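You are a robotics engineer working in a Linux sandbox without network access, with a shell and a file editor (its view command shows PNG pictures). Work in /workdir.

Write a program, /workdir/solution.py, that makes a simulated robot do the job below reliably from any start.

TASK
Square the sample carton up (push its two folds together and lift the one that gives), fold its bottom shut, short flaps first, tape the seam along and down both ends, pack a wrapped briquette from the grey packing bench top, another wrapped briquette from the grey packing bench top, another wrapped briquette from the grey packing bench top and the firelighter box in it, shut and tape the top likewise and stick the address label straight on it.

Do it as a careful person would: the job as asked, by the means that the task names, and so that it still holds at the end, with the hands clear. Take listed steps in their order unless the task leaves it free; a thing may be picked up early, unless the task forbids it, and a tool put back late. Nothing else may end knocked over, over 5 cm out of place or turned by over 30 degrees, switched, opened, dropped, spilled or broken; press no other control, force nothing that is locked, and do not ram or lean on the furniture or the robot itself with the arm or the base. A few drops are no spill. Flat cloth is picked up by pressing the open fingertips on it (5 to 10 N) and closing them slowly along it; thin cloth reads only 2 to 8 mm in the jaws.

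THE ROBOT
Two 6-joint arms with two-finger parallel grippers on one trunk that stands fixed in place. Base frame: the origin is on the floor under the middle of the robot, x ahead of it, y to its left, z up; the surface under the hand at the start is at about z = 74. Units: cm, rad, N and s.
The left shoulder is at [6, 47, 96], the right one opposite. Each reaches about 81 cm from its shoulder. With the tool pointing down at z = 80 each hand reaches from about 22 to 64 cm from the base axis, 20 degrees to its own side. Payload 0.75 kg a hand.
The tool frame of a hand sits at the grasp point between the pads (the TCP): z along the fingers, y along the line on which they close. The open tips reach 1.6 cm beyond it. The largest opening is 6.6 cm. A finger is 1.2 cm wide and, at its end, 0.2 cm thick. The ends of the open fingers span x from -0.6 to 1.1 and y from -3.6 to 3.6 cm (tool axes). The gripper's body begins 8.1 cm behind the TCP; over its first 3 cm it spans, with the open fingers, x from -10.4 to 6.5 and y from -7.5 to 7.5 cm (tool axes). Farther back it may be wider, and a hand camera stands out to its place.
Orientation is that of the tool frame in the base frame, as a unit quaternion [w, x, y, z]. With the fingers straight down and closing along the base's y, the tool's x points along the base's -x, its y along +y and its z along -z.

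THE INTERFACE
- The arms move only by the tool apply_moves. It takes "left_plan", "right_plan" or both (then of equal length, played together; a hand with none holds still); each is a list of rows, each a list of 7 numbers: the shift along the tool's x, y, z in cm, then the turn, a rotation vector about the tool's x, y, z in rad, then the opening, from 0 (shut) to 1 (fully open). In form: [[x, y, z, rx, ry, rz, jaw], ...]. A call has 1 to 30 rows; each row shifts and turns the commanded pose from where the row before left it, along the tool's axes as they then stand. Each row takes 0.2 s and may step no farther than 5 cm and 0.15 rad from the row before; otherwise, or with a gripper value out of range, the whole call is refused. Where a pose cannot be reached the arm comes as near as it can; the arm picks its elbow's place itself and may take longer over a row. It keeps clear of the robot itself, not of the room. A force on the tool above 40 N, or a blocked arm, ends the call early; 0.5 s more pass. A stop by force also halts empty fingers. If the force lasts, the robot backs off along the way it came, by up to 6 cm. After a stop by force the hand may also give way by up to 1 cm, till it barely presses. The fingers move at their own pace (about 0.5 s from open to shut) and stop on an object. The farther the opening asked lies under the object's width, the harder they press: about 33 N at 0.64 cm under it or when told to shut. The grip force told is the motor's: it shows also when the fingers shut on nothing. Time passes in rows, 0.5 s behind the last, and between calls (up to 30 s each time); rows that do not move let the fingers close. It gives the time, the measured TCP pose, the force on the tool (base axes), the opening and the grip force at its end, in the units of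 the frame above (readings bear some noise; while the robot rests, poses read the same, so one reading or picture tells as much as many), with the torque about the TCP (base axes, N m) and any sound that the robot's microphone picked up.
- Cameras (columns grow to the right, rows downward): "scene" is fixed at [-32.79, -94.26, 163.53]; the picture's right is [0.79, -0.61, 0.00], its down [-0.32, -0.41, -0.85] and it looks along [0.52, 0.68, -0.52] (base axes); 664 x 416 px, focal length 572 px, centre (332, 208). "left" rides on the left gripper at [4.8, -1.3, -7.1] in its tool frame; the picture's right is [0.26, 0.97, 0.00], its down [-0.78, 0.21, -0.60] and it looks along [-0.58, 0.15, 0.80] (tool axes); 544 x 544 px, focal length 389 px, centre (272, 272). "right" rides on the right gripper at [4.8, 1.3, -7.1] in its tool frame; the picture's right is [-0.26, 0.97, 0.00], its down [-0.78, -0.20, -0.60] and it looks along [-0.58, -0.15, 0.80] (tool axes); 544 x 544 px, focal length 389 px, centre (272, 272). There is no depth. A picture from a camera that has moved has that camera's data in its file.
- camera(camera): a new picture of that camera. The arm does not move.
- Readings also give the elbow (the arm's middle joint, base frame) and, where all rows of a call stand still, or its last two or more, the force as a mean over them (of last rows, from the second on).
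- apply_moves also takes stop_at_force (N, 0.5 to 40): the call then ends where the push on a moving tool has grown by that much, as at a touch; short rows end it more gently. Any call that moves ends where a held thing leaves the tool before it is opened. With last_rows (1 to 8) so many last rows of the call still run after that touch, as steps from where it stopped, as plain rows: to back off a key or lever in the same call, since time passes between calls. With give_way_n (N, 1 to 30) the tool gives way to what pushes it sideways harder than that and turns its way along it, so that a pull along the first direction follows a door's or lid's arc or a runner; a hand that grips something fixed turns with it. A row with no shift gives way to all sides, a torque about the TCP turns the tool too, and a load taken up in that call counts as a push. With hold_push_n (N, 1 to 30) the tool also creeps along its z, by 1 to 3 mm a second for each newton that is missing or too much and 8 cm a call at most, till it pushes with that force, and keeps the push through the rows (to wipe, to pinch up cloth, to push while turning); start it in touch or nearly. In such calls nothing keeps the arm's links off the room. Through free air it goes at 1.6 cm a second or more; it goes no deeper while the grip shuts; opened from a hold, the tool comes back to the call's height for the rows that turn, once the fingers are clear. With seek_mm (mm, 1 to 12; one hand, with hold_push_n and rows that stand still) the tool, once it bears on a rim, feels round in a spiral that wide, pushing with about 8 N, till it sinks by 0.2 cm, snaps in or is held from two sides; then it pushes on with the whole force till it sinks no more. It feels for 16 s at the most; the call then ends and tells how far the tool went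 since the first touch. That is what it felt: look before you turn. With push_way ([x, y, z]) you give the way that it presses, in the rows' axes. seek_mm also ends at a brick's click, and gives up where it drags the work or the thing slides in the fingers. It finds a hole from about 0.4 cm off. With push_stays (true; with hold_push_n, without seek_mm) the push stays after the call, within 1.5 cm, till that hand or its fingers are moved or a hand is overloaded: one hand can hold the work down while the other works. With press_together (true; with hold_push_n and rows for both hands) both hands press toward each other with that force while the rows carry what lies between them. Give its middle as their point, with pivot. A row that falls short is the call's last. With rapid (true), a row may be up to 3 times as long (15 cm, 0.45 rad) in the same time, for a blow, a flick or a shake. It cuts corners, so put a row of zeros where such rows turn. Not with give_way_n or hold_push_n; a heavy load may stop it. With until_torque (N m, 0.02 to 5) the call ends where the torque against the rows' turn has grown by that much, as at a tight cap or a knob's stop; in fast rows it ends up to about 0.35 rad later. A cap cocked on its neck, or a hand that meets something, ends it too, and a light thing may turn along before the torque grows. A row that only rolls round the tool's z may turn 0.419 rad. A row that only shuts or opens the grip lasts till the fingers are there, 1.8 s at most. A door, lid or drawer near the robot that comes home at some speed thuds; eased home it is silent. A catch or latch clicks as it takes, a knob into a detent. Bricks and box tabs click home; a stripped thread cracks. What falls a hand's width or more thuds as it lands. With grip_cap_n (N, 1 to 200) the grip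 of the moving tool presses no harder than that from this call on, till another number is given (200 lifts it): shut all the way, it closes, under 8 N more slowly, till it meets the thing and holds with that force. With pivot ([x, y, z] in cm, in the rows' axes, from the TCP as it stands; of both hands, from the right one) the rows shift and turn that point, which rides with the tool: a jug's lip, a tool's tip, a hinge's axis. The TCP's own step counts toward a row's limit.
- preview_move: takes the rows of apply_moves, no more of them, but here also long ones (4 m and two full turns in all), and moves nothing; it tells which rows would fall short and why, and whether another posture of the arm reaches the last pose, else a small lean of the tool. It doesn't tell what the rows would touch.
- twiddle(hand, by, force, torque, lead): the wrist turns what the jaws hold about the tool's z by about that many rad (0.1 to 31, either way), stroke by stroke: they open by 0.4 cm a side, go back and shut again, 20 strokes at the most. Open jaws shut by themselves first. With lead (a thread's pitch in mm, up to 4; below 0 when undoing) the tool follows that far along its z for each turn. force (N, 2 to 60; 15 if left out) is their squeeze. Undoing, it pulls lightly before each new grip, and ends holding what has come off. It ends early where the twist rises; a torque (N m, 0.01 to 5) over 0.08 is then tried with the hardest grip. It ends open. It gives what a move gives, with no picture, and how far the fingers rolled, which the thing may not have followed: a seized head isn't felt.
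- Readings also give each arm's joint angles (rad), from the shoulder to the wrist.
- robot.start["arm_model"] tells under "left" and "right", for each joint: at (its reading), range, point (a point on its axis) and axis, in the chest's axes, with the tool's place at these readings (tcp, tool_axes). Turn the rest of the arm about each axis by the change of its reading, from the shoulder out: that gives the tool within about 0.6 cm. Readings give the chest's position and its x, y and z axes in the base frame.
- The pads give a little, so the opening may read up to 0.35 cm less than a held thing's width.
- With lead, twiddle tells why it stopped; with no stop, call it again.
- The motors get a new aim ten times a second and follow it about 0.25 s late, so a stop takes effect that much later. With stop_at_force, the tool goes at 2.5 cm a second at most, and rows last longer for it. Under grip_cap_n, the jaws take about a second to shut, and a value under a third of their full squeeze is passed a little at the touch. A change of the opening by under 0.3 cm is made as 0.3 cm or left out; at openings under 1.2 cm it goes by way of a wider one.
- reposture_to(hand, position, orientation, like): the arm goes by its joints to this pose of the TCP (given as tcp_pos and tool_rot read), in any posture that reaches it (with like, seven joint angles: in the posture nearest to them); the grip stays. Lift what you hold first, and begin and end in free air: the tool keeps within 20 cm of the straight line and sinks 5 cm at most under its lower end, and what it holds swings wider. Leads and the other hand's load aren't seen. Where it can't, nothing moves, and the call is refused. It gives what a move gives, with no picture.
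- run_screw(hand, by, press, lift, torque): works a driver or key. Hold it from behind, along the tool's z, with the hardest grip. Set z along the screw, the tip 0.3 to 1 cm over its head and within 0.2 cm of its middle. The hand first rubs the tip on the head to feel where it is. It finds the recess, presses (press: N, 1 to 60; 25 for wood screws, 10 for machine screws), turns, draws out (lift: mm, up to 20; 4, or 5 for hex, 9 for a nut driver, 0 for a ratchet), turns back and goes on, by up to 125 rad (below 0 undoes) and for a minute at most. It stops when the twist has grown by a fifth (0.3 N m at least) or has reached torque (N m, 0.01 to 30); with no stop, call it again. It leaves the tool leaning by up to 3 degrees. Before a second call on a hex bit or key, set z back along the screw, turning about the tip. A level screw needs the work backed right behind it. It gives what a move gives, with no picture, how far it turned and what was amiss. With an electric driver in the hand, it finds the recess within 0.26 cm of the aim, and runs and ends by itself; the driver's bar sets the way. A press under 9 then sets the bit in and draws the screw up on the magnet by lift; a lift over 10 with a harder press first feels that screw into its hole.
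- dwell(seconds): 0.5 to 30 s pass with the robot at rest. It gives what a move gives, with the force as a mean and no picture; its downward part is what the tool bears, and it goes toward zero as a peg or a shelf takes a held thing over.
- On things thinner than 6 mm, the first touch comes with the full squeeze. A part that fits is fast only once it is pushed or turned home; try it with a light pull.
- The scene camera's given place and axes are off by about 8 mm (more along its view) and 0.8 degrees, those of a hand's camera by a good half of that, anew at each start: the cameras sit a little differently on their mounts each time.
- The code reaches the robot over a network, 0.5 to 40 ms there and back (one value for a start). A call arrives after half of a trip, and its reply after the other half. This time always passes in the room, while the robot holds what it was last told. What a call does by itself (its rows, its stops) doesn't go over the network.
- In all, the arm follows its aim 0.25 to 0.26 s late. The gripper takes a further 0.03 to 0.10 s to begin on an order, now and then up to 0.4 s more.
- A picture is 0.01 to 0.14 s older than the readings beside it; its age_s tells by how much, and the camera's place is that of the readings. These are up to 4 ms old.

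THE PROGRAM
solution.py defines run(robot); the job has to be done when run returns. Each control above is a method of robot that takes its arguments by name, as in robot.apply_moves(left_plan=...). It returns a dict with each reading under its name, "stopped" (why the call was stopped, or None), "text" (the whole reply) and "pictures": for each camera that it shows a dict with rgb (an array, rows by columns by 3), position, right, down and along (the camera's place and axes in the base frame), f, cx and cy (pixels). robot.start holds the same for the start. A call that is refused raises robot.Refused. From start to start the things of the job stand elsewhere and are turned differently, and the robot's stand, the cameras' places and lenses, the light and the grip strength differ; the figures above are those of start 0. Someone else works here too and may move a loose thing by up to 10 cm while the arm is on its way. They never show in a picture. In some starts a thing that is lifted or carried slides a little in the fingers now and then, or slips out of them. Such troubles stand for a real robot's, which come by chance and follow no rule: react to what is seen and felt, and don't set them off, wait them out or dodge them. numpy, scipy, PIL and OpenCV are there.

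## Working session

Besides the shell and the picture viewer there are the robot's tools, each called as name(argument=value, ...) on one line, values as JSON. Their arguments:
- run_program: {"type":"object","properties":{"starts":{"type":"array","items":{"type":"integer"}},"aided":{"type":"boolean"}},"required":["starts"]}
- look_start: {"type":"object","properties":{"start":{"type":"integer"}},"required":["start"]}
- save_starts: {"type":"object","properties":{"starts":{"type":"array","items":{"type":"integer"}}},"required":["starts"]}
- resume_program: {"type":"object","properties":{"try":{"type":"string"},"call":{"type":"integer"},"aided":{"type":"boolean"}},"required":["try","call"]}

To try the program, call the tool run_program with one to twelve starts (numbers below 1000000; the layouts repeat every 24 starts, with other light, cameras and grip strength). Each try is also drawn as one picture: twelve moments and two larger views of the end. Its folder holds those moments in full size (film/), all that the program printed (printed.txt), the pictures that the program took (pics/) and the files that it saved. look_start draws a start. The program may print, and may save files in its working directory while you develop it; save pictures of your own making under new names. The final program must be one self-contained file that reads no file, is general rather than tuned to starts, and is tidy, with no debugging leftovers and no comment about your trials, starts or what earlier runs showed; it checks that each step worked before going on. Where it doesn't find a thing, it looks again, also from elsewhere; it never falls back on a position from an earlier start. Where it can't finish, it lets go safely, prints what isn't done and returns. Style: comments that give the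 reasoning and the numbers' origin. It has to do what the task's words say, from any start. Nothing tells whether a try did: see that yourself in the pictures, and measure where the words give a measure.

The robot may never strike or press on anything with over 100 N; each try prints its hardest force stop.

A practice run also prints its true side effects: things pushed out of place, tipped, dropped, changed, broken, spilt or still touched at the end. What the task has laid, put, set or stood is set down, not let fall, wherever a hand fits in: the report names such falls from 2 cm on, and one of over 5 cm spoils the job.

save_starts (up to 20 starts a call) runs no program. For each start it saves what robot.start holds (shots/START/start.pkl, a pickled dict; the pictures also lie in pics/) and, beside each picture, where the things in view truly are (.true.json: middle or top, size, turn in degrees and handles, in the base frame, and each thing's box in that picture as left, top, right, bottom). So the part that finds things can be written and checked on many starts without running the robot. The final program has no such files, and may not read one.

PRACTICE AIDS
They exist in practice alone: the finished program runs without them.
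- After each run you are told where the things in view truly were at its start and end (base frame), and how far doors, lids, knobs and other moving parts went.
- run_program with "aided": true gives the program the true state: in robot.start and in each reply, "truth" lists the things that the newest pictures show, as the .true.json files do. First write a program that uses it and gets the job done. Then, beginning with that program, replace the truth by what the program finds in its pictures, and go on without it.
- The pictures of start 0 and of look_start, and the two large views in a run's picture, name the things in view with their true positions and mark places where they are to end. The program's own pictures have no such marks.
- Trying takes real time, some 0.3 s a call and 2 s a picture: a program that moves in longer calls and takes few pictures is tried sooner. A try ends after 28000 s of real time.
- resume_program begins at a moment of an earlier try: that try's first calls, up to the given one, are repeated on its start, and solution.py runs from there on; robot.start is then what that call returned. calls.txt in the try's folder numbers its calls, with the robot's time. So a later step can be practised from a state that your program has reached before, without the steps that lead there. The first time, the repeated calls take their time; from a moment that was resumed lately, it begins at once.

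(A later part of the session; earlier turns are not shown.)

```bash
cd /workdir; wc -l src2/*.py; cat exp/o.py; cat sim.py; cat simall; cat m; cat mk.py; ls runs | tail -5
```

```text
   128 src2/a_geom.py
   177 src2/b_arm.py
   306 src2/c_bot.py
    72 src2/d_things.py
   191 src2/e_view.py
   222 src2/f_find.py
   151 src2/g_look.py
   188 src2/h_ways.py
   116 src2/i_hand.py
   509 src2/j_job.py
    65 src2/z_dev.py
  2125 total
ATTEMPTS=2
# ideal-robot, ideal-perception dry run of the plans: sim.py START...
exec(open('/workdir/d2.py').read())
import os,time
def world(st):
    f=f'/workdir/tmp/w{st}.pkl'
    if not os.path.exists(f):
        V,T,B,F,x=calviews(62,st);r=Fake();r.start=load(62,st)['log'][-1][2];j=Job(r);j.arms={v.arm.hand:v.arm for v in V}
        j.note_carton(flat_carton(*x));j.front,j.usable,fx=find_room(V);j.world.update(fx)
        for n in KINDS: j.note(n,KINDS[n].find(V,j.free_cells(n)))
        pickle.dump((r.start,plain({k:v for k,v in j.__dict__.items() if k not in('robot','reply')})),open(f,'wb'))
    return pickle.load(open(f,'rb'))
class R:
    class Refused(Exception): pass
    n=0;states={}
    def any(s,**kw):
        o=dict(s.start);o['stopped']=None;s.n+=1
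        for h,a in j.arms.items():
            o[h+'_joint angles']=np.insert(a.q,2,0);o[h+'_finger_gap']=KINDS[j.held[h][0]].width if h in j.held else a.gap
            for row in kw.get(h+'_plan',[]): assert np.linalg.norm(row[:3])<=5 and np.linalg.norm(row[3:6])<=.15 and 0<=row[6]<=1,row
        return o
    apply_moves=dwell=reposture_to=any
class Ideal(Job):
    def shoot(s,hand): return type("V",(),dict(mask=lambda *a,**k:0))()
    def see(s,name,hand): p=s.things[name].p;s.look(hand,p,p+27*Z+8*unit(s.arms[hand].shoulder-p))
    def see_carton(s): return Looker.see_carton(s)
    def attempt(s,what,step,*a):
        t=time.time()
        try: step(*a)
        except Trouble as e: print('FAIL',what,e);return False
        if time.time()-t>8: print('   slow',what,round(time.time()-t))
        return True
    def drag(s,g): a=s.carton.pose;super().drag(g);b=s.carton.pose;print('   drag',fl([*a.p[:2],bearing(a.x)]),fl([*b.p[:2],bearing(b.x)]))
    def shift(s,n,*a): p=s.things[n].p;super().shift(n,*a);P=s.things[n];print('   shift',n[:5],fl(p[:2]),fl([*P.p[:2],bearing(P.x)]))
    def choose_spot(s): super().choose_spot();print('   spot',f1([*s.spot.p[:2],bearing(s.spot.x)]))
fit_carton=lambda v,g:(g,1);fit_held_gun=lambda v,t,g:g;taped=lambda *a:True
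Kind.refine=lambda s,v,p,d:(flat(p,d,s.z),1)
STUCK_LABEL.find=lambda *a:j.carton.lid@flat((0,3),0,0)
Ideal.loud=int(os.environ.get('L',0));UPTO=int(os.environ.get('U',99))
for st in sys.argv[1:]:
    print('#### start',st);r=R();r.start,S=world(int(st));j=Ideal(r);j.__dict__.update(unplain(S));j.k=1;main(j)
(./py sim.py 24 25 26 27 28 > tmp/o1 2>&1 &  ./py sim.py 30 31 33 39 44 > tmp/o2 2>&1; wait); cat tmp/o1 tmp/o2 | grep -Ev "\] \[30 (0|-1|-2) "
#!/bin/bash
cd /workdir; python3 mk.py exp/dv.py exp/o.py "$@"
import sys,pickle,glob,os
# mk.py [final] exp/x.py [run[:start] call]
a=sys.argv[1:];files=[x for x in a if x.endswith('.py')];rest=[x for x in a if not x.endswith('.py') and x!='final']
src=sorted(glob.glob('/workdir/src2/*.py'))
if 'final' in a: src=[s for s in src if 'z_dev' not in s]
t=''.join(open(f).read() for f in src)+''.join('\n'+open(f).read() for f in files)
if rest:
    r=rest[0].split(':');d=glob.glob(f'/workdir/runs/{int(r[0]):03d}_start{r[1] if len(r)>1 else "*"}')[0]
    st=pickle.load(open(d+'/log.pkl','rb'))['states'][int(rest[1])]
    t+=f'\nSTATE=pickle.loads({pickle.dumps((int(rest[1]),st))!r})\n'
open('/workdir/solution.py','w').write(t)
072_start27
073_start27
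074_start27
075_start27
076_start27
```

```bash
cd /workdir; cat src2/j_job.py
```

```text
# ----------------------------------------------------------------------------------------------
# The job, step by step. Each step begins from what is seen, so that it can be tried again.
# ----------------------------------------------------------------------------------------------

def apart(a, b):
    """How far two poses of the carton are apart: the shift plus the swing of its ends."""
    return norm((a.p - b.p)[:2]) + 15 * norm(a.x - b.x)


def sliding(start, goal, count=9):
    """Poses along the carton's straight way over the bench."""
    turn = bearing(goal.x) - bearing(start.x)
    return [Pose(start.p + t * (goal.p - start.p), about(Z, t * turn) @ start.R)
            for t in np.linspace(0, 1, count)]


ATTEMPTS = 5
SQUARING_LEANS = list(itertools.product((23, 12), (12, 20, 28)))


class Job(Handler):
    def __init__(self, robot):
        super().__init__(robot)
        self.spot = None  # where the carton stands to be folded, taped and packed
        self.gun_home = None
        self.packed = []

    # -- making room

    def standing(self, up, spot=None):
        """The carton's pose at the work spot. Bottom up, it stands on its open top flaps."""
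        spot = spot or self.spot
        return Pose(spot.p + (LID if up == TOP else LONG_HINGE + FLAP) * Z, axes(up * Z, x=spot.x))

    def choose_spot(self):
        """The work spot. At its best the seam points at the right shoulder, since that arm is stiff
        only lengthwise."""
        best, fixed = flat((38, 18), 63), self.boxes("carton", "robot", *GOODS)
        swing = vec(*itertools.product(range(-12, 13, 2), range(-14, 15, 2), (3, 7)))

        def worth(spot):
            plate = (spot @ (-28, 4.5, 0))[0] - PLATE  # where the gun's roll comes at the near end
            reach = 78.5 - norm((spot.p - self.arms["right"].shoulder)[:2])  # for folding flaps
            return min(plate, reach, box_distance(spot @ swing, fixed).min() / 2, 3) - .02 * apart(spot, best)

        self.spot = max((flat((x, y), degrees) for x in range(max(34, int(self.front) + 10), 42)
                         for y in range(10, 29) for degrees in range(54, 73, 3)), key=worth)

    def slides(self, start, goal, ignore=GOODS):
        """Whether the flat carton's way is free. It passes under the robot's plate."""
        points = vec(*itertools.product(np.linspace(-18.5, 18.5, 11), [0], np.linspace(-12.7, 12.7, 9)))
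        room = box_distance(np.array([pose @ points for pose in sliding(start, goal)]),
                            self.boxes("carton", "robot", *ignore)).min(1)
        return room.min() > min(room[0] - .1, 1)

    def squaring_room(self, pose, beat):
        carton = self.carton.at(pose)
        room = box_distance(carton.skewed(90).points(), self.boxes("carton", *GOODS)).min() - .7
        if room > beat:
            room = min(room, self.roomiest(SQUARING_LEANS, functools.partial(squaring_ways, carton), 1.3,
                                           beat, touch=("bench",), ignore=("carton", *GOODS))[0])
        return room

    def squaring_route(self):
        """Poses from where the flat carton lies to the nearest place where it can be squared."""
        now = self.carton.pose
        # From these bearings both hands can take it on from there.
        most = self.squaring_room(now, -1) if 58 < bearing(now.x) < 98 else -1
        most, best = most + .9, [now] if most > -.4 else None
        places = [flat_carton(x, y, degrees).pose for x in range(33, 40) for y in range(12, 33, 2)
                  for degrees in (67, 74, 81, 88) if x > self.front + 8]
        # It may first be slid without turning: off what is in its way, into the right hand's reach.
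        vias = [via for via in [now] + [Pose((x, y, now.p[2]), now.R) for x in range(29, 45, 3)
                                        for y in range(14, 41, 3)]
                if norm((via @ (-15, 0, -10) - self.arms["right"].shoulder)[:2]) < 69]
        for place in sorted(places, key=lambda place: apart(place, now)):
            room = self.squaring_room(place, most) if most < 1.3 else most
            for via in sorted(vias * int(room > most), key=lambda v: 2 * apart(v, now) + apart(v, place)):
                if self.slides(via, place) and self.slides(now, via):
                    most, best = room + .2, [now, place] if via is now else [now, via, place]
                    break
        if best is None:
            raise Trouble("there is no place to square the carton")
        return best

    def clear(self, keep_out):
        """Move the goods out of the given boxes."""
        for name in sorted(GOODS, key=lambda name: self.things[name].p[1]):
            spheres = KINDS[name].spheres
            if (box_distance(self.things[name] @ spheres[:, :3], keep_out) < spheres[:, 3]).any():
                self.see(name, self.nearer_hand(name))
                self.shift(name, HANDS, self.places(name, self.things[name].p, keep_out))

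    def drag(self, goal):
        """Slide the flat carton under the fingertips, as far as they get in one go.

        Turning it takes both hands, far apart.
        """
        now = self.carton.pose

        def way(hand, along, across, degrees, roll):
            spot = along * self.arms[hand].side, .9, across
            points = [pose @ spot for pose in sliding(now, goal, 5)]
            how = bearing(points[2] - self.arms[hand].shoulder), degrees, roll
            pull = 3 * unit(points[-1] - points[0])  # against the bench's friction
            return [poke(points[0] + 4 * Z, *how), poke(points[0], *how), poke(points[0], *how, -8 * Z),
                    *[poke(p, *how, pull - 8 * Z) for p in points], poke(points[-1], *how, -8 * Z),
                    poke(points[-1], *how), poke(points[-1] + 4 * Z, *how)]

        def options(*alongs):
            return itertools.product(alongs, (0, -5, 5, -10), (10, 25, 40), (0, 90, -90))

        try:
            if norm(goal.x - now.x) > .05:
                hows = self.choose_pair("turn the carton", options(15), way, .7, poke=("carton", "bench"))
                ways = {hand: way(hand, *hows[hand]) for hand in HANDS}
            else:
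                ways = self.plan("slide the carton", options(5, 0), lambda *how: {"left": way("left", *how)},
                                 .7, poke=("carton", "bench"))
        except Trouble:
            if apart(now, goal) < 5:
                raise
            return self.drag(sliding(now, goal)[5])
        self.begin(ways)
        self.note_carton(*map(self.carton.at, sliding(goal, now, 4)))
        self.go(step=.7, **{hand: way[1:] for hand, way in ways.items()})

    def make_room(self):
        self.gun_home = self.gun_home or self.things["tape gun"]
        self.choose_spot()
        for _ in range(6):
            self.see_carton()
            route = self.squaring_route()
            swept = sum(map(sliding, route, route[1:]), route)
            self.clear([block(pose, (-20, -1, -14), (20, 9, 14)) for pose in swept]
                       + [block(route[-1], (-23, -1, -6), (0, 9, 6)),  # for the right fingers
                          block(self.spot, (-14, -15, 0), (14, 15, 9)),
                          block(self.gun_home, (-9, -9, -3), (25, 11, 3))])
            if len(route) == 1:
                return
            self.drag(route[1])
        raise Trouble("the flat carton does not slide to its place")

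    # -- the carton

    def square(self):
        self.see_carton()
        if self.carton.skew < 80:
            before = self.carton
            ways = self.plan("square the carton", SQUARING_LEANS, functools.partial(squaring_ways, before),
                             1, -.6, touch=("bench",), ignore=("carton",))
            self.begin(ways)
            self.note_carton(*[before.skewed(skew) for skew in (88, 60, 30, 2)])
            self.go(step=.8, rest=5, **{hand: way[1:-6] for hand, way in ways.items()})
            self.go(step=.8, **{hand: way[-6:] for hand, way in ways.items()})
            self.see_carton()
        if self.carton.skew < 80:
            raise Trouble("the carton does not stay square")

    def turning_ways(self, carton, up):
        if carton.up == up:
            degrees, options = 0, [(90 - 90 * up, slope, slope) for slope in (30, 20, 45, 55)]
        elif carton.up:
            degrees, options = -180, itertools.product((20, 0, 45, -20), (-40, -25), (40, 28, 50))
        else:
            degrees, options = 90, itertools.product((-90,), (35, 20, 50), (20, 5, -20))
        way = functools.partial(turning_way, carton, self.standing(up), degrees)
        both = self.choose_pair("turn the carton over", options, way, need=-.5, ignore=("carton",))
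        return {hand: way(hand, *both[hand]) for hand in HANDS}

    def stand(self, up):
        """See that the carton stands at the work spot with this end up."""
        self.see_carton()
        if self.carton.up != up or apart(self.carton.pose, self.spot) > 3:
            self.recover()
            ways = self.turning_ways(self.carton, up)
            self.begin(ways)
            self.note_carton(self.carton.at(self.standing(up)), self.carton)
            self.go(step=1, **{hand: way[1:] for hand, way in ways.items()})
            self.see_carton()
        if self.carton.up != up or apart(self.carton.pose, self.spot) > 5:
            raise Trouble("the carton does not stand where it was set")

    def bend(self, flaps, degrees):
        """Note the angle that some upper flaps should now have."""
        carton = copy.deepcopy(self.carton)
        carton.flaps[carton.up][list(flaps)] = degrees
        self.note_carton(carton)

    def fold_short(self, end):
        """Fold the short flaps in and crease them: if they spring back to under 79 degrees, their
        sides bar the long flaps. Only a bend to 135 degrees, held for a while, or more does that."""
        def way(hand, *how):
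            return short_flap_way(self.carton, 1 if hand == "left" else 3, *how)

        self.stand(end)
        options = itertools.product((125, 117, 109, 102), (135, -135, 110, -110))
        hows = self.choose_pair("fold the short flaps", options, way, 1, -1, ignore=("carton",))
        self.follow({hand: way(hand, *hows[hand]) for hand in HANDS}, step=.7)
        self.bend((1, 3), 54)
        self.see_carton()
        if min(self.carton.flaps[end][1::2]) < 30:
            raise Trouble("a short flap has stayed up")
        for i in (1, 3):
            self.crease(i)

    def crease(self, i):
        # The empty carton's flaps are pinched right against their walls. Over the goods they dip
        # only so far, and are held there instead.
        empty = self.carton.up == BOTTOM
        stages = [(.5, 7, OPEN), (.5, 3.5, OPEN), (1.5, 1.5, OPEN)]
        stages += ([(1.5, -3.8, OPEN), (.8, -3.8, 3), (.15, -3.8, 0)] if empty else
                   [(1.5, -2, OPEN), (-.2, -3.7, OPEN)])
        ways = self.plan("crease a flap", [(1,), (-1,)],
                         lambda way_round: {"left": crease_way(self.carton, i, way_round, stages)},
                         need=-1.5, touch=("carton",))
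        self.follow(ways, step=.7, rest=4)
        for seconds in (1,) if empty else (20, 20):
            self.wait(seconds)
        self.go(step=.7, left=ways["left"][-2:0:-1] + ways["left"][1::-1])
        self.bend([i], 84)

    def long_flaps(self):
        """The numbers of the long flaps: the one toward the robot, then the far one."""
        return (2, 0) if self.carton.pose.y @ self.carton.lid.y > 0 else (0, 2)

    def backing(self, i):
        """The right hand's way that sets its fingertips against a long wall."""
        wall, lid = self.carton.flap(self.carton.up, i, 0), self.carton.lid

        def ways(along, depth, turn, degrees, roll):
            toward = bearing(lid.x) + turn * np.sign(wall.y @ lid.y)
            return {"right": [poke(wall @ (0, -.8 - out, -depth) + along * lid.x, toward, degrees, roll,
                                   force * wall.y) for out, force in ((1.8, 0), (0, .1))]}

        options = itertools.product((-5.5, -7.5, -9.3), (2, 1), (35, 50, 25, 15), (55, 70, 45, 35), (90, -90))
        return self.plan("back the carton", options, ways, .1, -1, poke=("carton",))["right"]

    def holding_down(self, i):
        """The right hand's way that presses the empty carton on the bench by an upright long flap."""
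        return self.plan("hold the carton down", itertools.product((42, 47, 52, 58), (5.8, 6.3), (0, 180)),
                         lambda *how: {"right": pinch_way(self.carton, i, *how)},
                         .5, -1, touch=("carton",))["right"]

    def swing_long(self, i, goal, seconds, steady):
        """The left hand swings a long flap to `goal` degrees, the right going the way `steady` first.

        The crease takes 6 to 9 N, under which the arms give way by centimetres. So the force is
        sent along with each aim, and corrected by how far the hand lags.
        """
        carton, way, across = self.carton, np.sign(goal), self.carton.lid.y
        options = itertools.product((0, 20, -20, 35, -35, 50, -50), (0, 180))
        how = self.choose("fold a long flap", options,
                          lambda *how: {"left": hook_way(carton, i, goal, *how), "right": steady[-1]},
                          .7, -1.5, touch=("carton",))
        whole = hook_way(carton, i, goal, *how)
        self.follow({"right": steady}, step=.7)
        self.follow({"left": whole[:3]})
        self.bend([i], .58 * goal)
        aim, extra, done, first = whole[2], np.zeros(3), 0, carton.flaps[carton.up][i]
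        count = math.ceil(abs(goal - first) / 8)
        for _ in range(2 * count + 4):
            done += norm(self.lag("left")) < 1.1
            if done > count + 1:
                self.wait(seconds)
                break
            extra += self.needed_force("left", 15) - aim.push[:3]
            aim = hook(carton, i, way, np.interp(done, (0, count), (first, goal)), *how, min(4 * done, 7))
            aim.push[:3] += extra
            # Held down, the carton gets most of the counterforce from the bench.
            counter = -(.9 if way > 0 else .3) * (aim.push[:3] @ across) * across
            self.go(step=.7, left=aim, right=Aim(steady[-1].pose, 0, steady[-1].push[:3] + counter))
        self.go(step=.7, left=whole[-1], right=steady[-1])
        self.go(step=.7, right=steady[::-1])

    def fold_long(self, end):
        """Held flat for 25 s, a long flap springs back only to 52 degrees. From 45 degrees on, one
        open hand can press both down."""
        self.stand(end)
        # A flap that was opened out goes first, since it hangs over a wall that is to be backed.
        for i in sorted(self.long_flaps(), key=lambda i: self.carton.flaps[end][i] > -15):
            if self.carton.flaps[end][i] < 44:
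                self.swing_long(i, 92, 25, self.backing(2 - i))
                self.see_carton()
            if self.carton.flaps[end][i] < 44:
                raise Trouble("a long flap has not folded")

    def open_top(self):
        """The gripper fits into the carton only with its mount out over a long wall."""
        self.stand(TOP)
        far = self.long_flaps()[1]
        self.swing_long(far, -75, 3, self.holding_down(2 - far))
        self.see_carton()
        if self.carton.flaps[TOP][far] > -28:
            raise Trouble("the far flap has not opened out")

    # -- taping

    def hold_seam(self):
        """Press both long flaps down with the right hand's open fingers, near its end of the seam."""
        lid = self.carton.lid

        def ways(degrees):
            return {"right": [Aim(placed(lean(lid.x, degrees), HEEL, lid @ (-8, 0, up)), gap, -force * Z)
                              for up, gap, force in ((9, OPEN, 0), (3, OPEN, 5), (0, 4.6, 10), (0, 4.6, 17))]}

        self.follow(self.plan("hold the flaps", [(48,), (52,)], ways, ignore=("carton",)), step=.7)
        self.bend((0, 2), 90)
        if norm(self.lag("right")) > 2:
            raise Trouble("the flaps do not go down")

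    def hold_side(self):
        """Press the carton on the bench beside the gun's lane, so that the roller cannot push it."""
        lid = self.carton.lid

        def ways(along, turn, degrees, roll):
            return {"right": [poke(lid @ (along, -6.2, up), bearing(lid.x) + turn, degrees, roll, -force * Z)
                              for up, force in ((3.5, 0), (.5, 0), (.5, 19))]}

        options = itertools.product((-4, -6, -8), (55, 45, 38, 32), (40, 50, 57), (0, 25, -25))
        with self.keeping_out(block(lid, (-24, -3.5, -6), (20, 3.5, 32))):
            chosen = self.plan("hold the carton", options, ways, .6, -1, touch=("carton",))
        self.follow(chosen, step=.7)

    def gun_hold(self, pose):
        """The hold on the gun, off by the few degrees that keep the wrist's roll from its ends."""
        turn, = self.choose("grasp the tape gun", [(0,), (4,), (-4,), (8,), (-8,)],
                            lambda turn: {"left": grasp_way(pose, twisted(GUN_HOLD, turn))},
                            .8, ignore=("tape gun",), touch=("bench",))
        return twisted(GUN_HOLD, turn)

    def take_gun(self, legs):
        """Hold the gun over the seam. Gives its pose in the hand, as the other hand's camera sees it."""
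        if "left" not in self.held:
            self.see("tape gun", "left")
            self.pick("left", "tape gun", self.gun_hold(self.things["tape gun"]))
            self.held["left"] = "tape gun", self.gun_hold(self.gun_home), self.gun_home
        lid, in_hand = self.carton.lid, GUN_HOLD.pose.inv()
        self.begin({"left": gun_way(lid, in_hand, sum(legs, READY) + AWAY)})
        self.go(left=gun_way(lid, in_hand, READY))
        view = self.look("right", lid @ (9, 0, 18), lid @ (-26, -3, 17))
        self.check_hold("left")
        view.mask(load=False)
        in_hand = fit_held_gun(view, self.where("left"), in_hand)
        self.burden("left", "tape gun", Aim(in_hand.inv()))
        return in_hand

    def roll_tape(self, in_hand, legs):
        lid, pressing = self.carton.lid, ()

        def roll(*track, rest=0):
            self.go(step=.7, rest=rest, left=gun_way(lid, in_hand, track))
            self.check_hold("left")

        for leg in legs:
            roll(*pressing, *leg, rest=2)
            # The hand's lag tells where the card really is, and 1 cm makes 4 N.
            pressing, normal = leg[-1:], lid.x if leg[-1][1] else Z
            lid = lid - normal * np.clip(self.lag("left") @ normal, -.8, .8)
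        roll((END, -4, *pressing[0][2:]))
        # Pressing on the wall twists the gun between the pads: the roller drops by 11 times what
        # they part. Too low, the tape roll would meet the carton's edge before the blade cuts.
        up = min(TAIL + self.lag("left")[2] + 11 * (self.opening("left") - TAPE_GUN.width), -4)
        roll((END, up, *pressing[0][2:]))
        # Tilting the gun back brings its blade onto the tape, at about 42 degrees.
        for tilt in range(53, 30, -3):
            roll((END, up, tilt, -3, 0))
            if "snap" in self.heard:
                break
        roll(*AWAY, rest=3)
        self.go(step=1, right=[self.aim("right"), self.aim("right") + 6 * Z])

    def tack(self, end):
        """One hand cannot hold the flaps shut and keep out of the gun's lane as well. So a first
        piece of tape, over the seam's far half, holds them for the long one."""
        self.stand(end)
        in_hand = self.take_gun(TACK)
        self.hold_seam()
        self.roll_tape(in_hand, TACK)
        self.see_carton()
        if min(self.carton.flaps[end][::2]) < 80:
            raise Trouble("the tape does not hold the flaps")

    def tape(self, end):
        self.stand(end)
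        in_hand = self.take_gun(STRIP)
        self.hold_side()
        self.roll_tape(in_hand, STRIP)
        self.put("left", self.gun_home)
        self.note_carton(self.carton)
        if not taped(self.see_carton(), self.carton.lid):
            raise Trouble("the tape is not all along the seam and down both ends")

    # -- packing

    def pack(self, n):
        """Only the left hand reaches into the carton; the right lays out for it what is too far."""
        waiting = [name for name in (GOODS[:3] if n < 3 else GOODS) if name not in self.packed]
        name = max(waiting, key=lambda name: self.things[name].p[1] if name in self.things else -99)
        self.stand(TOP)
        ways = functools.partial(packing_ways, self.carton.lid, n)
        # Inside the carton the gripper's mount has to lean out over a long wall.
        rooms = [self.roomiest([(hold, 90), (hold, -90)], ways, 1, -.3, poke=("bench", "carton"))
                 for hold in all_holds(name, ((20, 3), (15, 2.5), (20, 2.5), (15, 2)), [0])]
        options = [option for _, option in sorted(rooms, key=lambda found: -found[0]) if option]

        def first_fit(pose):
            return next((option for option in options if self.fits("left", name, pose, option[0])), None)

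        self.see(name, self.nearer_hand(name))
        if not first_fit(self.things[name]):
            self.shift(name, HANDS, (place for place in self.places(name, vec(29, 0, 0), [])
                                         if first_fit(place - .7 * Y) and first_fit(place + .7 * Y)))
            self.see(name, "left")
        if not first_fit(self.things[name]):
            raise Trouble(f"the left hand cannot take the {name}")
        hold, way_round = first_fit(self.things[name])
        way = ways(hold, way_round)["left"]
        self.pick("left", name, hold)
        self.follow({"left": way}, step=1, turn=.05, rest=3)
        self.check_hold("left")
        self.let_go("left", .8)
        self.packed.append(name)
        self.go(step=1, left=[way[-1].pose.back(4), way[0].pose])
        self.note_carton(self.carton)

    # -- the label

    def label(self):
        self.see_carton()
        self.see("label", self.nearer_hand("label"))
        label, lid = self.things["label"], self.carton.lid

        def laying(hand, way_round, turn, across):
            # The leaflet shows it lengthwise on one long flap; this keeps 1 cm to the edge.
            return {hand: laying_way(lid @ flat((0, across), turn, 0), way_round)}

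        options = [(hand, way_round, turn, across) for hand in HANDS[::-1] for way_round in (-1, 1)
                   if self.rate({hand: peeling_way(label, way_round)}, touch=("label",))[0] > 0
                   for turn in (0, 180) for across in (3, -3)]
        hand, way_round, turn, across = option = self.choose("take the label", options, laying, .5, -.5,
                                                             touch=("carton",))
        way = peeling_way(label, way_round)
        self.begin({hand: way})
        self.go(step=.7, rest=2, **{hand: way[1]})
        self.grip(hand, 0)
        self.go(step=.5, **{hand: way[2:]})
        self.burden(hand, "label", nip(Pose(), way_round))
        way = laying(*option)[hand]
        self.begin({hand: way})
        self.go(step=.5, rest=2, **{hand: way[1:-3]})
        self.burden(hand)
        self.go(rest=3, **{hand: way[-3]})
        self.go(step=.5, **{hand: way[-2:]})

    def press_label(self):
        lid = self.carton.lid
        view = self.look("left", lid.p, lid @ (0, 8, 25))
        label = STUCK_LABEL.find([view], norm((MAP - lid.p)[..., :2]) < 8)
        if label is None:
            raise Trouble("the label is not to be seen on the carton")

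        def ways(turn):
            return {"left": [Aim(placed(lean(turn * label.x, 0), BALL, label @ (along, 0, up)), gap, -force * Z)
                             for along, gap in ((0, 0), (0, 5.4), (2.3, 2), (4.6, 5.4), (-2.3, 2), (-4.6, 5.4))
                             for up, force in ((2.5, 0), (.5, 0), (.5, 12), (.5, 12), (.5, 12), (.5, 0), (2.5, 0))]}

        self.follow(self.plan("press the label on", [(1,), (-1,)], ways, touch=("carton",)), step=.7)

    # -- the whole

    def steps(self):
        def shut(end, name):
            return [(f"fold the {name}'s short flaps", self.fold_short, end),
                    (f"fold the {name}'s long flaps", self.fold_long, end),
                    (f"tack the {name} shut", self.tack, end), (f"tape the {name}", self.tape, end)]

        return [("find the things", self.survey), ("make room", self.make_room),
                ("square the carton", self.square), *shut(BOTTOM, "bottom"),
                ("turn the carton over and open its top", self.open_top),
                *[(f"pack the {name}", self.pack, n) for n, name in enumerate(GOODS)],
                *shut(TOP, "top"), ("lay the label on", self.label), ("press it on", self.press_label)]

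    def finish(self):
        self.recover()
        for hand in HANDS:
            self.park(hand)

    def attempt(self, what, step, *args):
        for _ in range(ATTEMPTS):
            try:
                step(*args)
                return True
            except (Trouble, self.robot.Refused) as trouble:
                print(f"Trying to {what}: {trouble}.")
                with contextlib.suppress(Trouble, self.robot.Refused):
                    self.recover()
        return False


def run(robot):
    job = Job(robot)
    steps = job.steps()
    while steps and job.attempt(*steps[0]):
        del steps[0]
    job.attempt("get the hands clear", job.finish)
    print("Not done: " + "; ".join(step[0] for step in steps) + "." if steps else "The carton is ready.")
```

```bash
cd /workdir; cat src2/c_bot.py src2/d_things.py
```

```text
# ----------------------------------------------------------------------------------------------
# Both arms: checked moves among the known things
# ----------------------------------------------------------------------------------------------

# The robot's own plate (front edge and top triangulated from hand pictures), the arms' feet on
# it, and the camera pole.
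PLATE = 17.7
ROBOT_BODY = [block(Pose(), (-30, -62, 70), (PLATE, 62, 83.6)),
              block(Pose(), (-2, 39, 83), (14, 55, 93)), block(Pose(), (-2, -55, 83), (14, -39, 93)),
              block(Pose(), (1, 42, 93), (11, 52, 101)), block(Pose(), (1, -52, 93), (11, -42, 101)),
              block(Pose(), (-30, -8, 83), (-6, 8, 170))]


class Mover:
    def __init__(self, robot):
        self.robot, self.reply = robot, robot.start
        self.arms = {hand: Arm(hand) for hand in HANDS}
        self.world = {"bench": [block(Pose(), (0, -150, 0), (150, 150, BENCH))], "robot": ROBOT_BODY}
        self.heard = ""  # the sounds of the last move
        self.random = np.random.default_rng(0)

    # -- readings

    def joints(self, hand):
        return np.delete(np.array(self.reply[hand + "_joint angles"], float), 2)

    def where(self, hand):
        return self.arms[hand].tool(self.joints(hand))

    def aim(self, hand):
        return self.arms[hand].tool()

    def opening(self, hand):
        return self.reply[hand + "_finger_gap"]

    # -- commands

    def settle(self, hand, q=None, push=np.zeros(6)):
        """Send the arm to q (or where it is) by an absolute command, so that its aim is known."""
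        arm = self.arms[hand]
        q = self.joints(hand) if q is None else q
        command = q - arm.sag(q, push)
        pose = arm.tool(command, true=False)
        x, y, z, w = Rotation.from_matrix(pose.R).as_quat()
        self.reply = self.robot.reposture_to(hand=hand, position=pose.p.tolist(),
                                             orientation=[w, x, y, z],
                                             like=np.insert(command, 2, 0).tolist())
        arm.q, arm.push, arm.sent, arm.trend = q, push, pose, np.zeros(6)

    def play(self, paths, rest=0):
        """Run {hand: (joint rows, gaps, pushes)} and then `rest` still rows."""
        first, count = 0, max(len(path[0]) for path in paths.values()) + rest
        self.heard = ""
        while first < count:
            plans = {}
            for hand, (Q, gaps, pushes) in paths.items():
                arm, rows = self.arms[hand], []
                for i in np.minimum(np.arange(first, min(first + 30, count)), len(Q) - 1):
                    arm.trend = np.clip(arm.trend + (Q[i] - arm.q) / .003, -1, 1)
                    arm.q, arm.gap, arm.push = Q[i], float(gaps[i]), pushes[i]
                    command = arm.q - arm.sag(arm.q, arm.push) + DEAD_BAND * arm.trend
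                    pose = arm.tool(command, true=False)
                    row, arm.sent = arm.sent.inv() @ pose, pose
                    rows.append([*row.p.tolist(), *rotvec(row.R).tolist(), arm.gap / OPEN])
                plans[hand + "_plan"] = rows
            self.reply = self.robot.apply_moves(**plans)
            self.heard += str(self.reply.get("heard", ""))
            if self.reply["stopped"]:
                for hand, arm in self.arms.items():  # a stop makes both aim where they stand
                    arm.q, arm.push = self.joints(hand), np.zeros(6)
                    arm.sent = arm.tool(arm.q - arm.sag(arm.q), true=False)
                raise Trouble(self.reply["stopped"])
            # The robot gives up on a row that rolls a nearly straight wrist. Going there by the
            # joints gets past it.
            short = [re.search(r"\d+", str(note)) for key, note in self.reply.items()
                     if "out of reach" in key]
            first += int(short[0].group()) + 1 if short else 30
            for hand, (Q, _, pushes) in paths.items() if short else ():
                i = min(first, len(Q)) - 1
                self.settle(hand, Q[i], pushes[i])

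    def aims(self, hand, way):
        """A way may be a pose, an aim or a list of them; a gap holds till the next is given."""
        gap, full = self.arms[hand].gap, []
        for point in way if isinstance(way, list) else [way]:
            point = copy.copy(point) if isinstance(point, Aim) else Aim(point)
            gap = point.gap = gap if point.gap is None else point.gap
            full.append(point)
        return full

    def go(self, step=2.0, turn=0.1, rest=0, **ways):
        """Move in straight lines through the given aims, `step` cm and `turn` rad a row."""
        for hand, way in ways.items():
            ways[hand] = self.aims(hand, self.aim(hand)) + self.aims(hand, way)
            ways[hand][0].push = self.arms[hand].push
        paths, cuts = {}, 1
        for hand, (P, R, gaps, pushes) in interpolate(ways, step, turn).items():
            Q = self.arms[hand].solve(P, R, self.arms[hand].q[3])
            if joint_room(Q[1:]) < -0.2 or np.any((Q[1:] > JOINT_HIGH) | (Q[1:] < JOINT_LOW)):
                raise Trouble(f"the {hand} arm cannot reach along its way")
            paths[hand] = Q, gaps, pushes
            cuts = np.maximum(cuts, np.ceil(np.abs(np.diff(Q, axis=0)).max(1) / .2))
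        times = np.r_[0, np.cumsum(cuts)]  # no joint is to turn by more than 0.2 rad in a row
        self.play({hand: [interp1d(times, column, axis=0)(np.arange(1, times[-1] + 1))
                          for column in path] for hand, path in paths.items()}, rest)

    def grip(self, hand, gap):
        arm = self.arms[hand]
        self.play({hand: ([arm.q], [gap], [arm.push])}, rest=3)
        return self.opening(hand)

    def lag(self, hand):
        return self.aim(hand).p - self.where(hand).p

    def needed_force(self, hand, most):
        """The force that the hand should be told to exert, to make good most of its lag."""
        arm = self.arms[hand]
        give = [arm.tool(arm.q + arm.sag(arm.q) - arm.sag(arm.q, np.r_[newton, 0, 0, 0])).p - arm.tool().p
                for newton in (X, Y, Z)]
        # 0.15 cm/N is added, so that friction does not call for much force where the arm is stiff.
        force = arm.push[:3] + .8 * np.linalg.solve(give + .15 * np.eye(3), self.lag(hand))
        return force * most / max(norm(force), most)

    # -- planning

    def hull(self, hand, Q=None, gaps=None):
        arm = self.arms[hand]
        gaps = self.opening(hand) if gaps is None or len(arm.load) else gaps
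        return arm.spheres(arm.q if Q is None else Q, gaps)

    def clearance(self, hull, other=None, touch=(), poke=(), ignore=()):
        """For each row, the room round an arm.

        Fingers and load may meet the things in `touch`, the fingertips alone those in `poke`.
        """
        centres, radii = hull
        room, n = np.full(len(centres), 99.0), np.arange(len(radii))
        for name, boxes in self.world.items():
            if name not in ignore:
                part = ((n >= FINGERS) & (n < ARM) if name in touch else
                        (n != 0) & (n != len(FINGER)) if name in poke else n)
                room = np.minimum(room, (box_distance(centres[:, part], boxes) - radii[part]).min(1))
        if other is not None:
            apart = norm(centres[:, :, None] - other[0][:, None]) - radii[:, None] - other[1]
            room = np.minimum(room, apart.min((1, 2)) - 1)  # the robot keeps about 1 cm itself
        return room

    def rate(self, ways, beat=-99.0, **kinds):
        """Least room (cm) along ways that are played together, and the joint angles along them.

        A joint's room counts as 1 cm for each 0.05 rad. Of equally good postures the one nearer
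        to the present one wins. Ways that cannot `beat` a given room are not looked at in full.
        """
        rows = interpolate({hand: self.aims(hand, way) for hand, way in ways.items()}, 2.5, .2)
        room, paths = 99.0, {}
        for hand, (P, R, *_) in rows.items():
            arm = self.arms[hand]
            both = [arm.solve(P, R, flip=flip) for flip in (1, -1)]
            paths[hand] = max(both, key=lambda Q: min(joint_room(Q), .2) - .003 * norm(Q[0] - arm.q))
            room = min(room, 20 * joint_room(paths[hand]), wrist_room(paths[hand]))
        other = None
        for hand, Q in paths.items():
            if room > beat:
                hull = self.hull(hand, Q, rows[hand][2])
                room, other = min(room, self.clearance(hull, other, **kinds).min()), hull
        return room, paths

    def roomiest(self, options, make, enough=1.5, need=0.0, **kinds):
        """The first option whose ways, make(*option), have enough room, or else the roomiest.

        Gives the room and the option, which is None if none has what is needed.
        """
        most, best = need, None
        for option in options:
            room = self.rate(make(*option), beat=most, **kinds)[0]
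            if room > most:
                most, best = room, option
            if room >= enough:
                break
        return most, best

    def choose(self, what, *args, **kinds):
        best = self.roomiest(*args, **kinds)[1]
        if best is None:
            raise Trouble(f"there is no room to {what}")
        return best

    def plan(self, what, options, make, *limits, **kinds):
        return make(*self.choose(what, options, make, *limits, **kinds))

    @contextlib.contextmanager
    def keeping_out(self, *boxes):
        self.world["kept free"] = list(boxes)
        try:
            yield
        finally:
            del self.world["kept free"]

    def choose_pair(self, what, options, make, enough=1.5, need=0.0, **kinds):
        """An option for each hand's way, make(hand, *option), such that the two go together."""
        options = list(options)
        good = [sorted(options, key=lambda o: -min(enough, self.rate({hand: make(hand, *o)}, need,
                                                                     **kinds)[0]))[:5]
                for hand in HANDS]
        pair = self.choose(what, itertools.product(*good),
                           lambda *two: {hand: make(hand, *o) for hand, o in zip(HANDS, two)},
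                           enough, need, **kinds)
        return dict(zip(HANDS, pair))

    def route(self, hand, goal, gap, margin):
        """Postures from here to the goal, joined by clear straight lines in joint space."""
        start, other = self.arms[hand].q, self.hull(OTHER[hand])
        ends = np.array([start, goal])
        tight = self.clearance(self.hull(hand, ends, gap), other) - .15

        def clear(a, b):
            Q = np.linspace(a, b, int(norm((b - a) * vec(55, 55, 45, 18, 25, 14)) / 2) + 2)
            # The robot is given poses, so it cannot be told to roll a straight wrist.
            if np.abs(Q[:, 4]).min() < .15 and abs(b[3] - a[3]) > abs(b[4] - a[4]) + .05:
                return False
            # Near its ends a route need only be as clear as they are.
            need = np.minimum(margin, (tight + 4 * norm(Q[:, None] - ends)).min(1))
            return bool((self.clearance(self.hull(hand, Q, gap), other) >= need).all())

        if clear(start, goal):
            return [start, goal]
        trees = [[start]], [[goal]]  # each entry is a route from that tree's root
        for n in range(500):
            # Detours begin small and lean upward (shoulder back), where the free air is.
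            spread = min(1, .15 + n / 100)
            via = start + self.random.uniform() * (goal - start)
            via += spread * self.random.normal((0, -.4, -.2, 0, 0, 0), (.4, .35, .4, .8, .7, .8))
            via = np.clip(via, JOINT_LOW + vec(1.2, .5, .5, .1, .1, .1), JOINT_HIGH - .1)
            joined = []
            for tree in trees:
                for branch in sorted(tree, key=lambda b: norm(b[-1] - via) + .2 * len(b))[:2]:
                    if clear(branch[-1], via):
                        tree.append(branch + [via])
                        joined.append(branch)
                        break
            if len(joined) == 2:
                points, k = joined[0] + [via] + joined[1][::-1], 1
                while k < len(points) - 1:
                    if clear(points[k - 1], points[k + 1]):
                        del points[k]
                    else:
                        k += 1
                return points
        raise Trouble(f"the {hand} arm finds no clear way")

    def travel(self, hand, goal, gap=None):
        """Go through free air to a posture, easing in and out so that the arm does not swing."""
        arm = self.arms[hand]
        gap = arm.gap if gap is None else gap
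        margin = 4.5 if len(arm.load) else 2.5  # a load may have turned in the fingers
        points, rows = self.route(hand, goal, max(gap, self.opening(hand)), margin), []
            P, R = arm.chain(np.linspace(a, b, 21))[:2]
            turn = Rotation.from_matrix(R[:-1].transpose(0, 2, 1) @ R[1:]).magnitude().max()
            n = max(20 * norm(np.diff(P, axis=0)).max() / 4, 20 * turn / .125,
                    np.abs(b - a).max() / .15)  # within a row's 5 cm and 0.15 rad
            steps = np.r_[.4, np.ones(math.ceil(max(n - .8, 0))), .4]
            rows += [a + (b - a) * t for t in np.cumsum(steps) / steps.sum()]
        self.play({hand: (rows, [gap] * len(rows), np.zeros((len(rows), 6)))})
        if np.abs(self.joints(hand) - goal).max() > .05:
            self.settle(hand, goal)

    def retreat(self, hand):
        """Draw a hand straight out of a tight place, the way that gains most room."""
        here, other = self.aim(hand), self.hull(OTHER[hand])
        if self.clearance(self.hull(hand), other)[0] < 1:
            def gain(shift):
                path = self.arms[hand].solve(here.p + np.outer((.2, .5, 1), shift),
                                             np.array([here.R] * 3), self.arms[hand].q[3])
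                room = self.clearance(self.hull(hand, path), other)
                return np.minimum(room, 2).sum() + min(0, 200 * joint_room(path))

            ways = [-here.z, Z, Z - here.z] + [Z + heading(b) for b in range(0, 360, 60)]
            self.go(**{hand: here + max(5 * unit(ways), key=gain)})

    def park(self, hand):
        self.retreat(hand)
        self.travel(hand, vec(.25, -.3, 1.75, 0, 1.65, 0))  # high up, before its own shoulder

    def begin(self, ways):
        """Bring the hands to the first poses of their ways. An idle hand makes way."""
        paths = self.rate(ways, beat=99)[1]

        def room(hand):
            path = paths[hand] if len(ways) == 1 else paths[hand][0]
            return self.clearance(self.hull(hand, path), self.hull(OTHER[hand]), ignore=self.world).min()

        for n, hand in enumerate(sorted(ways, key=room, reverse=True)):
            if n == 0 and room(hand) < 4 and not self.arms[OTHER[hand]].push.any():
                self.park(OTHER[hand])
            self.retreat(hand)
            self.travel(hand, paths[hand][0], self.aims(hand, ways[hand])[0].gap)

    def follow(self, ways, **how):
        self.begin(ways)
        self.go(**{hand: way[1:] for hand, way in ways.items()}, **how)

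    def wait(self, seconds):
        self.reply = self.robot.dwell(seconds=seconds)


# ----------------------------------------------------------------------------------------------
# The things of the job. Their sizes were measured in calibrated hand pictures.
# ----------------------------------------------------------------------------------------------

LENGTH, WIDTH, BOARD = 22.0, 15.0, 0.3  # the carton's inside, and its card
LONG_HINGE, SHORT_HINGE = 5.1, 4.7  # from the middle of the walls to the flaps' creases
LID = 5.25  # and to the outside of the shut flaps
FLAP = 7.55
BOTTOM, TOP = -1, 1


class Carton:
    """x runs along the seams, z toward the top, from the middle. Walls 0 and 2 are the long ones.

    As the flat carton lies, wall 0 is on the bench and x points to the left fold.
    """

    def __init__(self, pose, skew):
        self.pose, self.skew = pose, skew  # skew: degrees between the walls at the two folds
        self.flaps = {end: np.zeros(4) for end in (BOTTOM, TOP)}  # degrees inward

    def wall(self, i):
        """The frame in the middle of a wall's inner face (y inward), and its half sizes."""
        a, b = LENGTH / 2 * X, WIDTH / 2 * heading(180 - self.skew)
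        middle, along = ((-b, a), (a, b), (b, -a), (-a, -b))[i]
        frame = self.pose @ Pose(middle, axes(Z, x=along))
        return frame, norm(along), SHORT_HINGE if i % 2 else LONG_HINGE

    def flap(self, end, i, degrees=None):
        """The frame on a flap's crease: z out along the flap, y to its inner side."""
        frame, _, hinge = self.wall(i)
        a = self.flaps[end][i] if degrees is None else degrees
        return frame @ Pose(end * hinge * Z, axes((0, sin(a), end * cos(a)), x=end * X))

    def panels(self):
        boxes = []
        for i in range(4):
            frame, half, hinge = self.wall(i)
            boxes.append(block(frame, (-half, -BOARD, -hinge), (half, 0, hinge)))
            boxes += [block(self.flap(end, i), (BOARD - half, -BOARD, 0), (half - BOARD, 0, FLAP))
                      for end in (BOTTOM, TOP)]
        return boxes

    def points(self):
        grid = vec(*itertools.product(np.linspace(-1, 1, 5), [0], (-1, 0, 1)))
        return np.vstack([frame @ (half * grid) for frame, half in self.panels()])

    def at(self, pose):
        other = copy.deepcopy(self)
        other.pose = pose
        return other

    def moved(self, shift, degrees):
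        return self.at(Pose(self.pose.p + shift, about(Z, degrees) @ self.pose.R))

    def skewed(self, skew):
        """Lying on a wall, its middle rises with the skew."""
        other = self.at(self.pose + (not self.up) * WIDTH / 2 * (sin(skew) - sin(self.skew)) * Z)
        other.skew = skew
        return other

    @property
    def up(self):
        """The end that is uppermost, or 0 while the carton lies on a wall."""
        return round(self.pose.z[2])

    @property
    def lid(self):
        """The upright frame in the middle of the upper end's seam, once that is shut."""
        return Pose(self.pose.p + LID * Z, axes(Z, x=self.pose.x))
```

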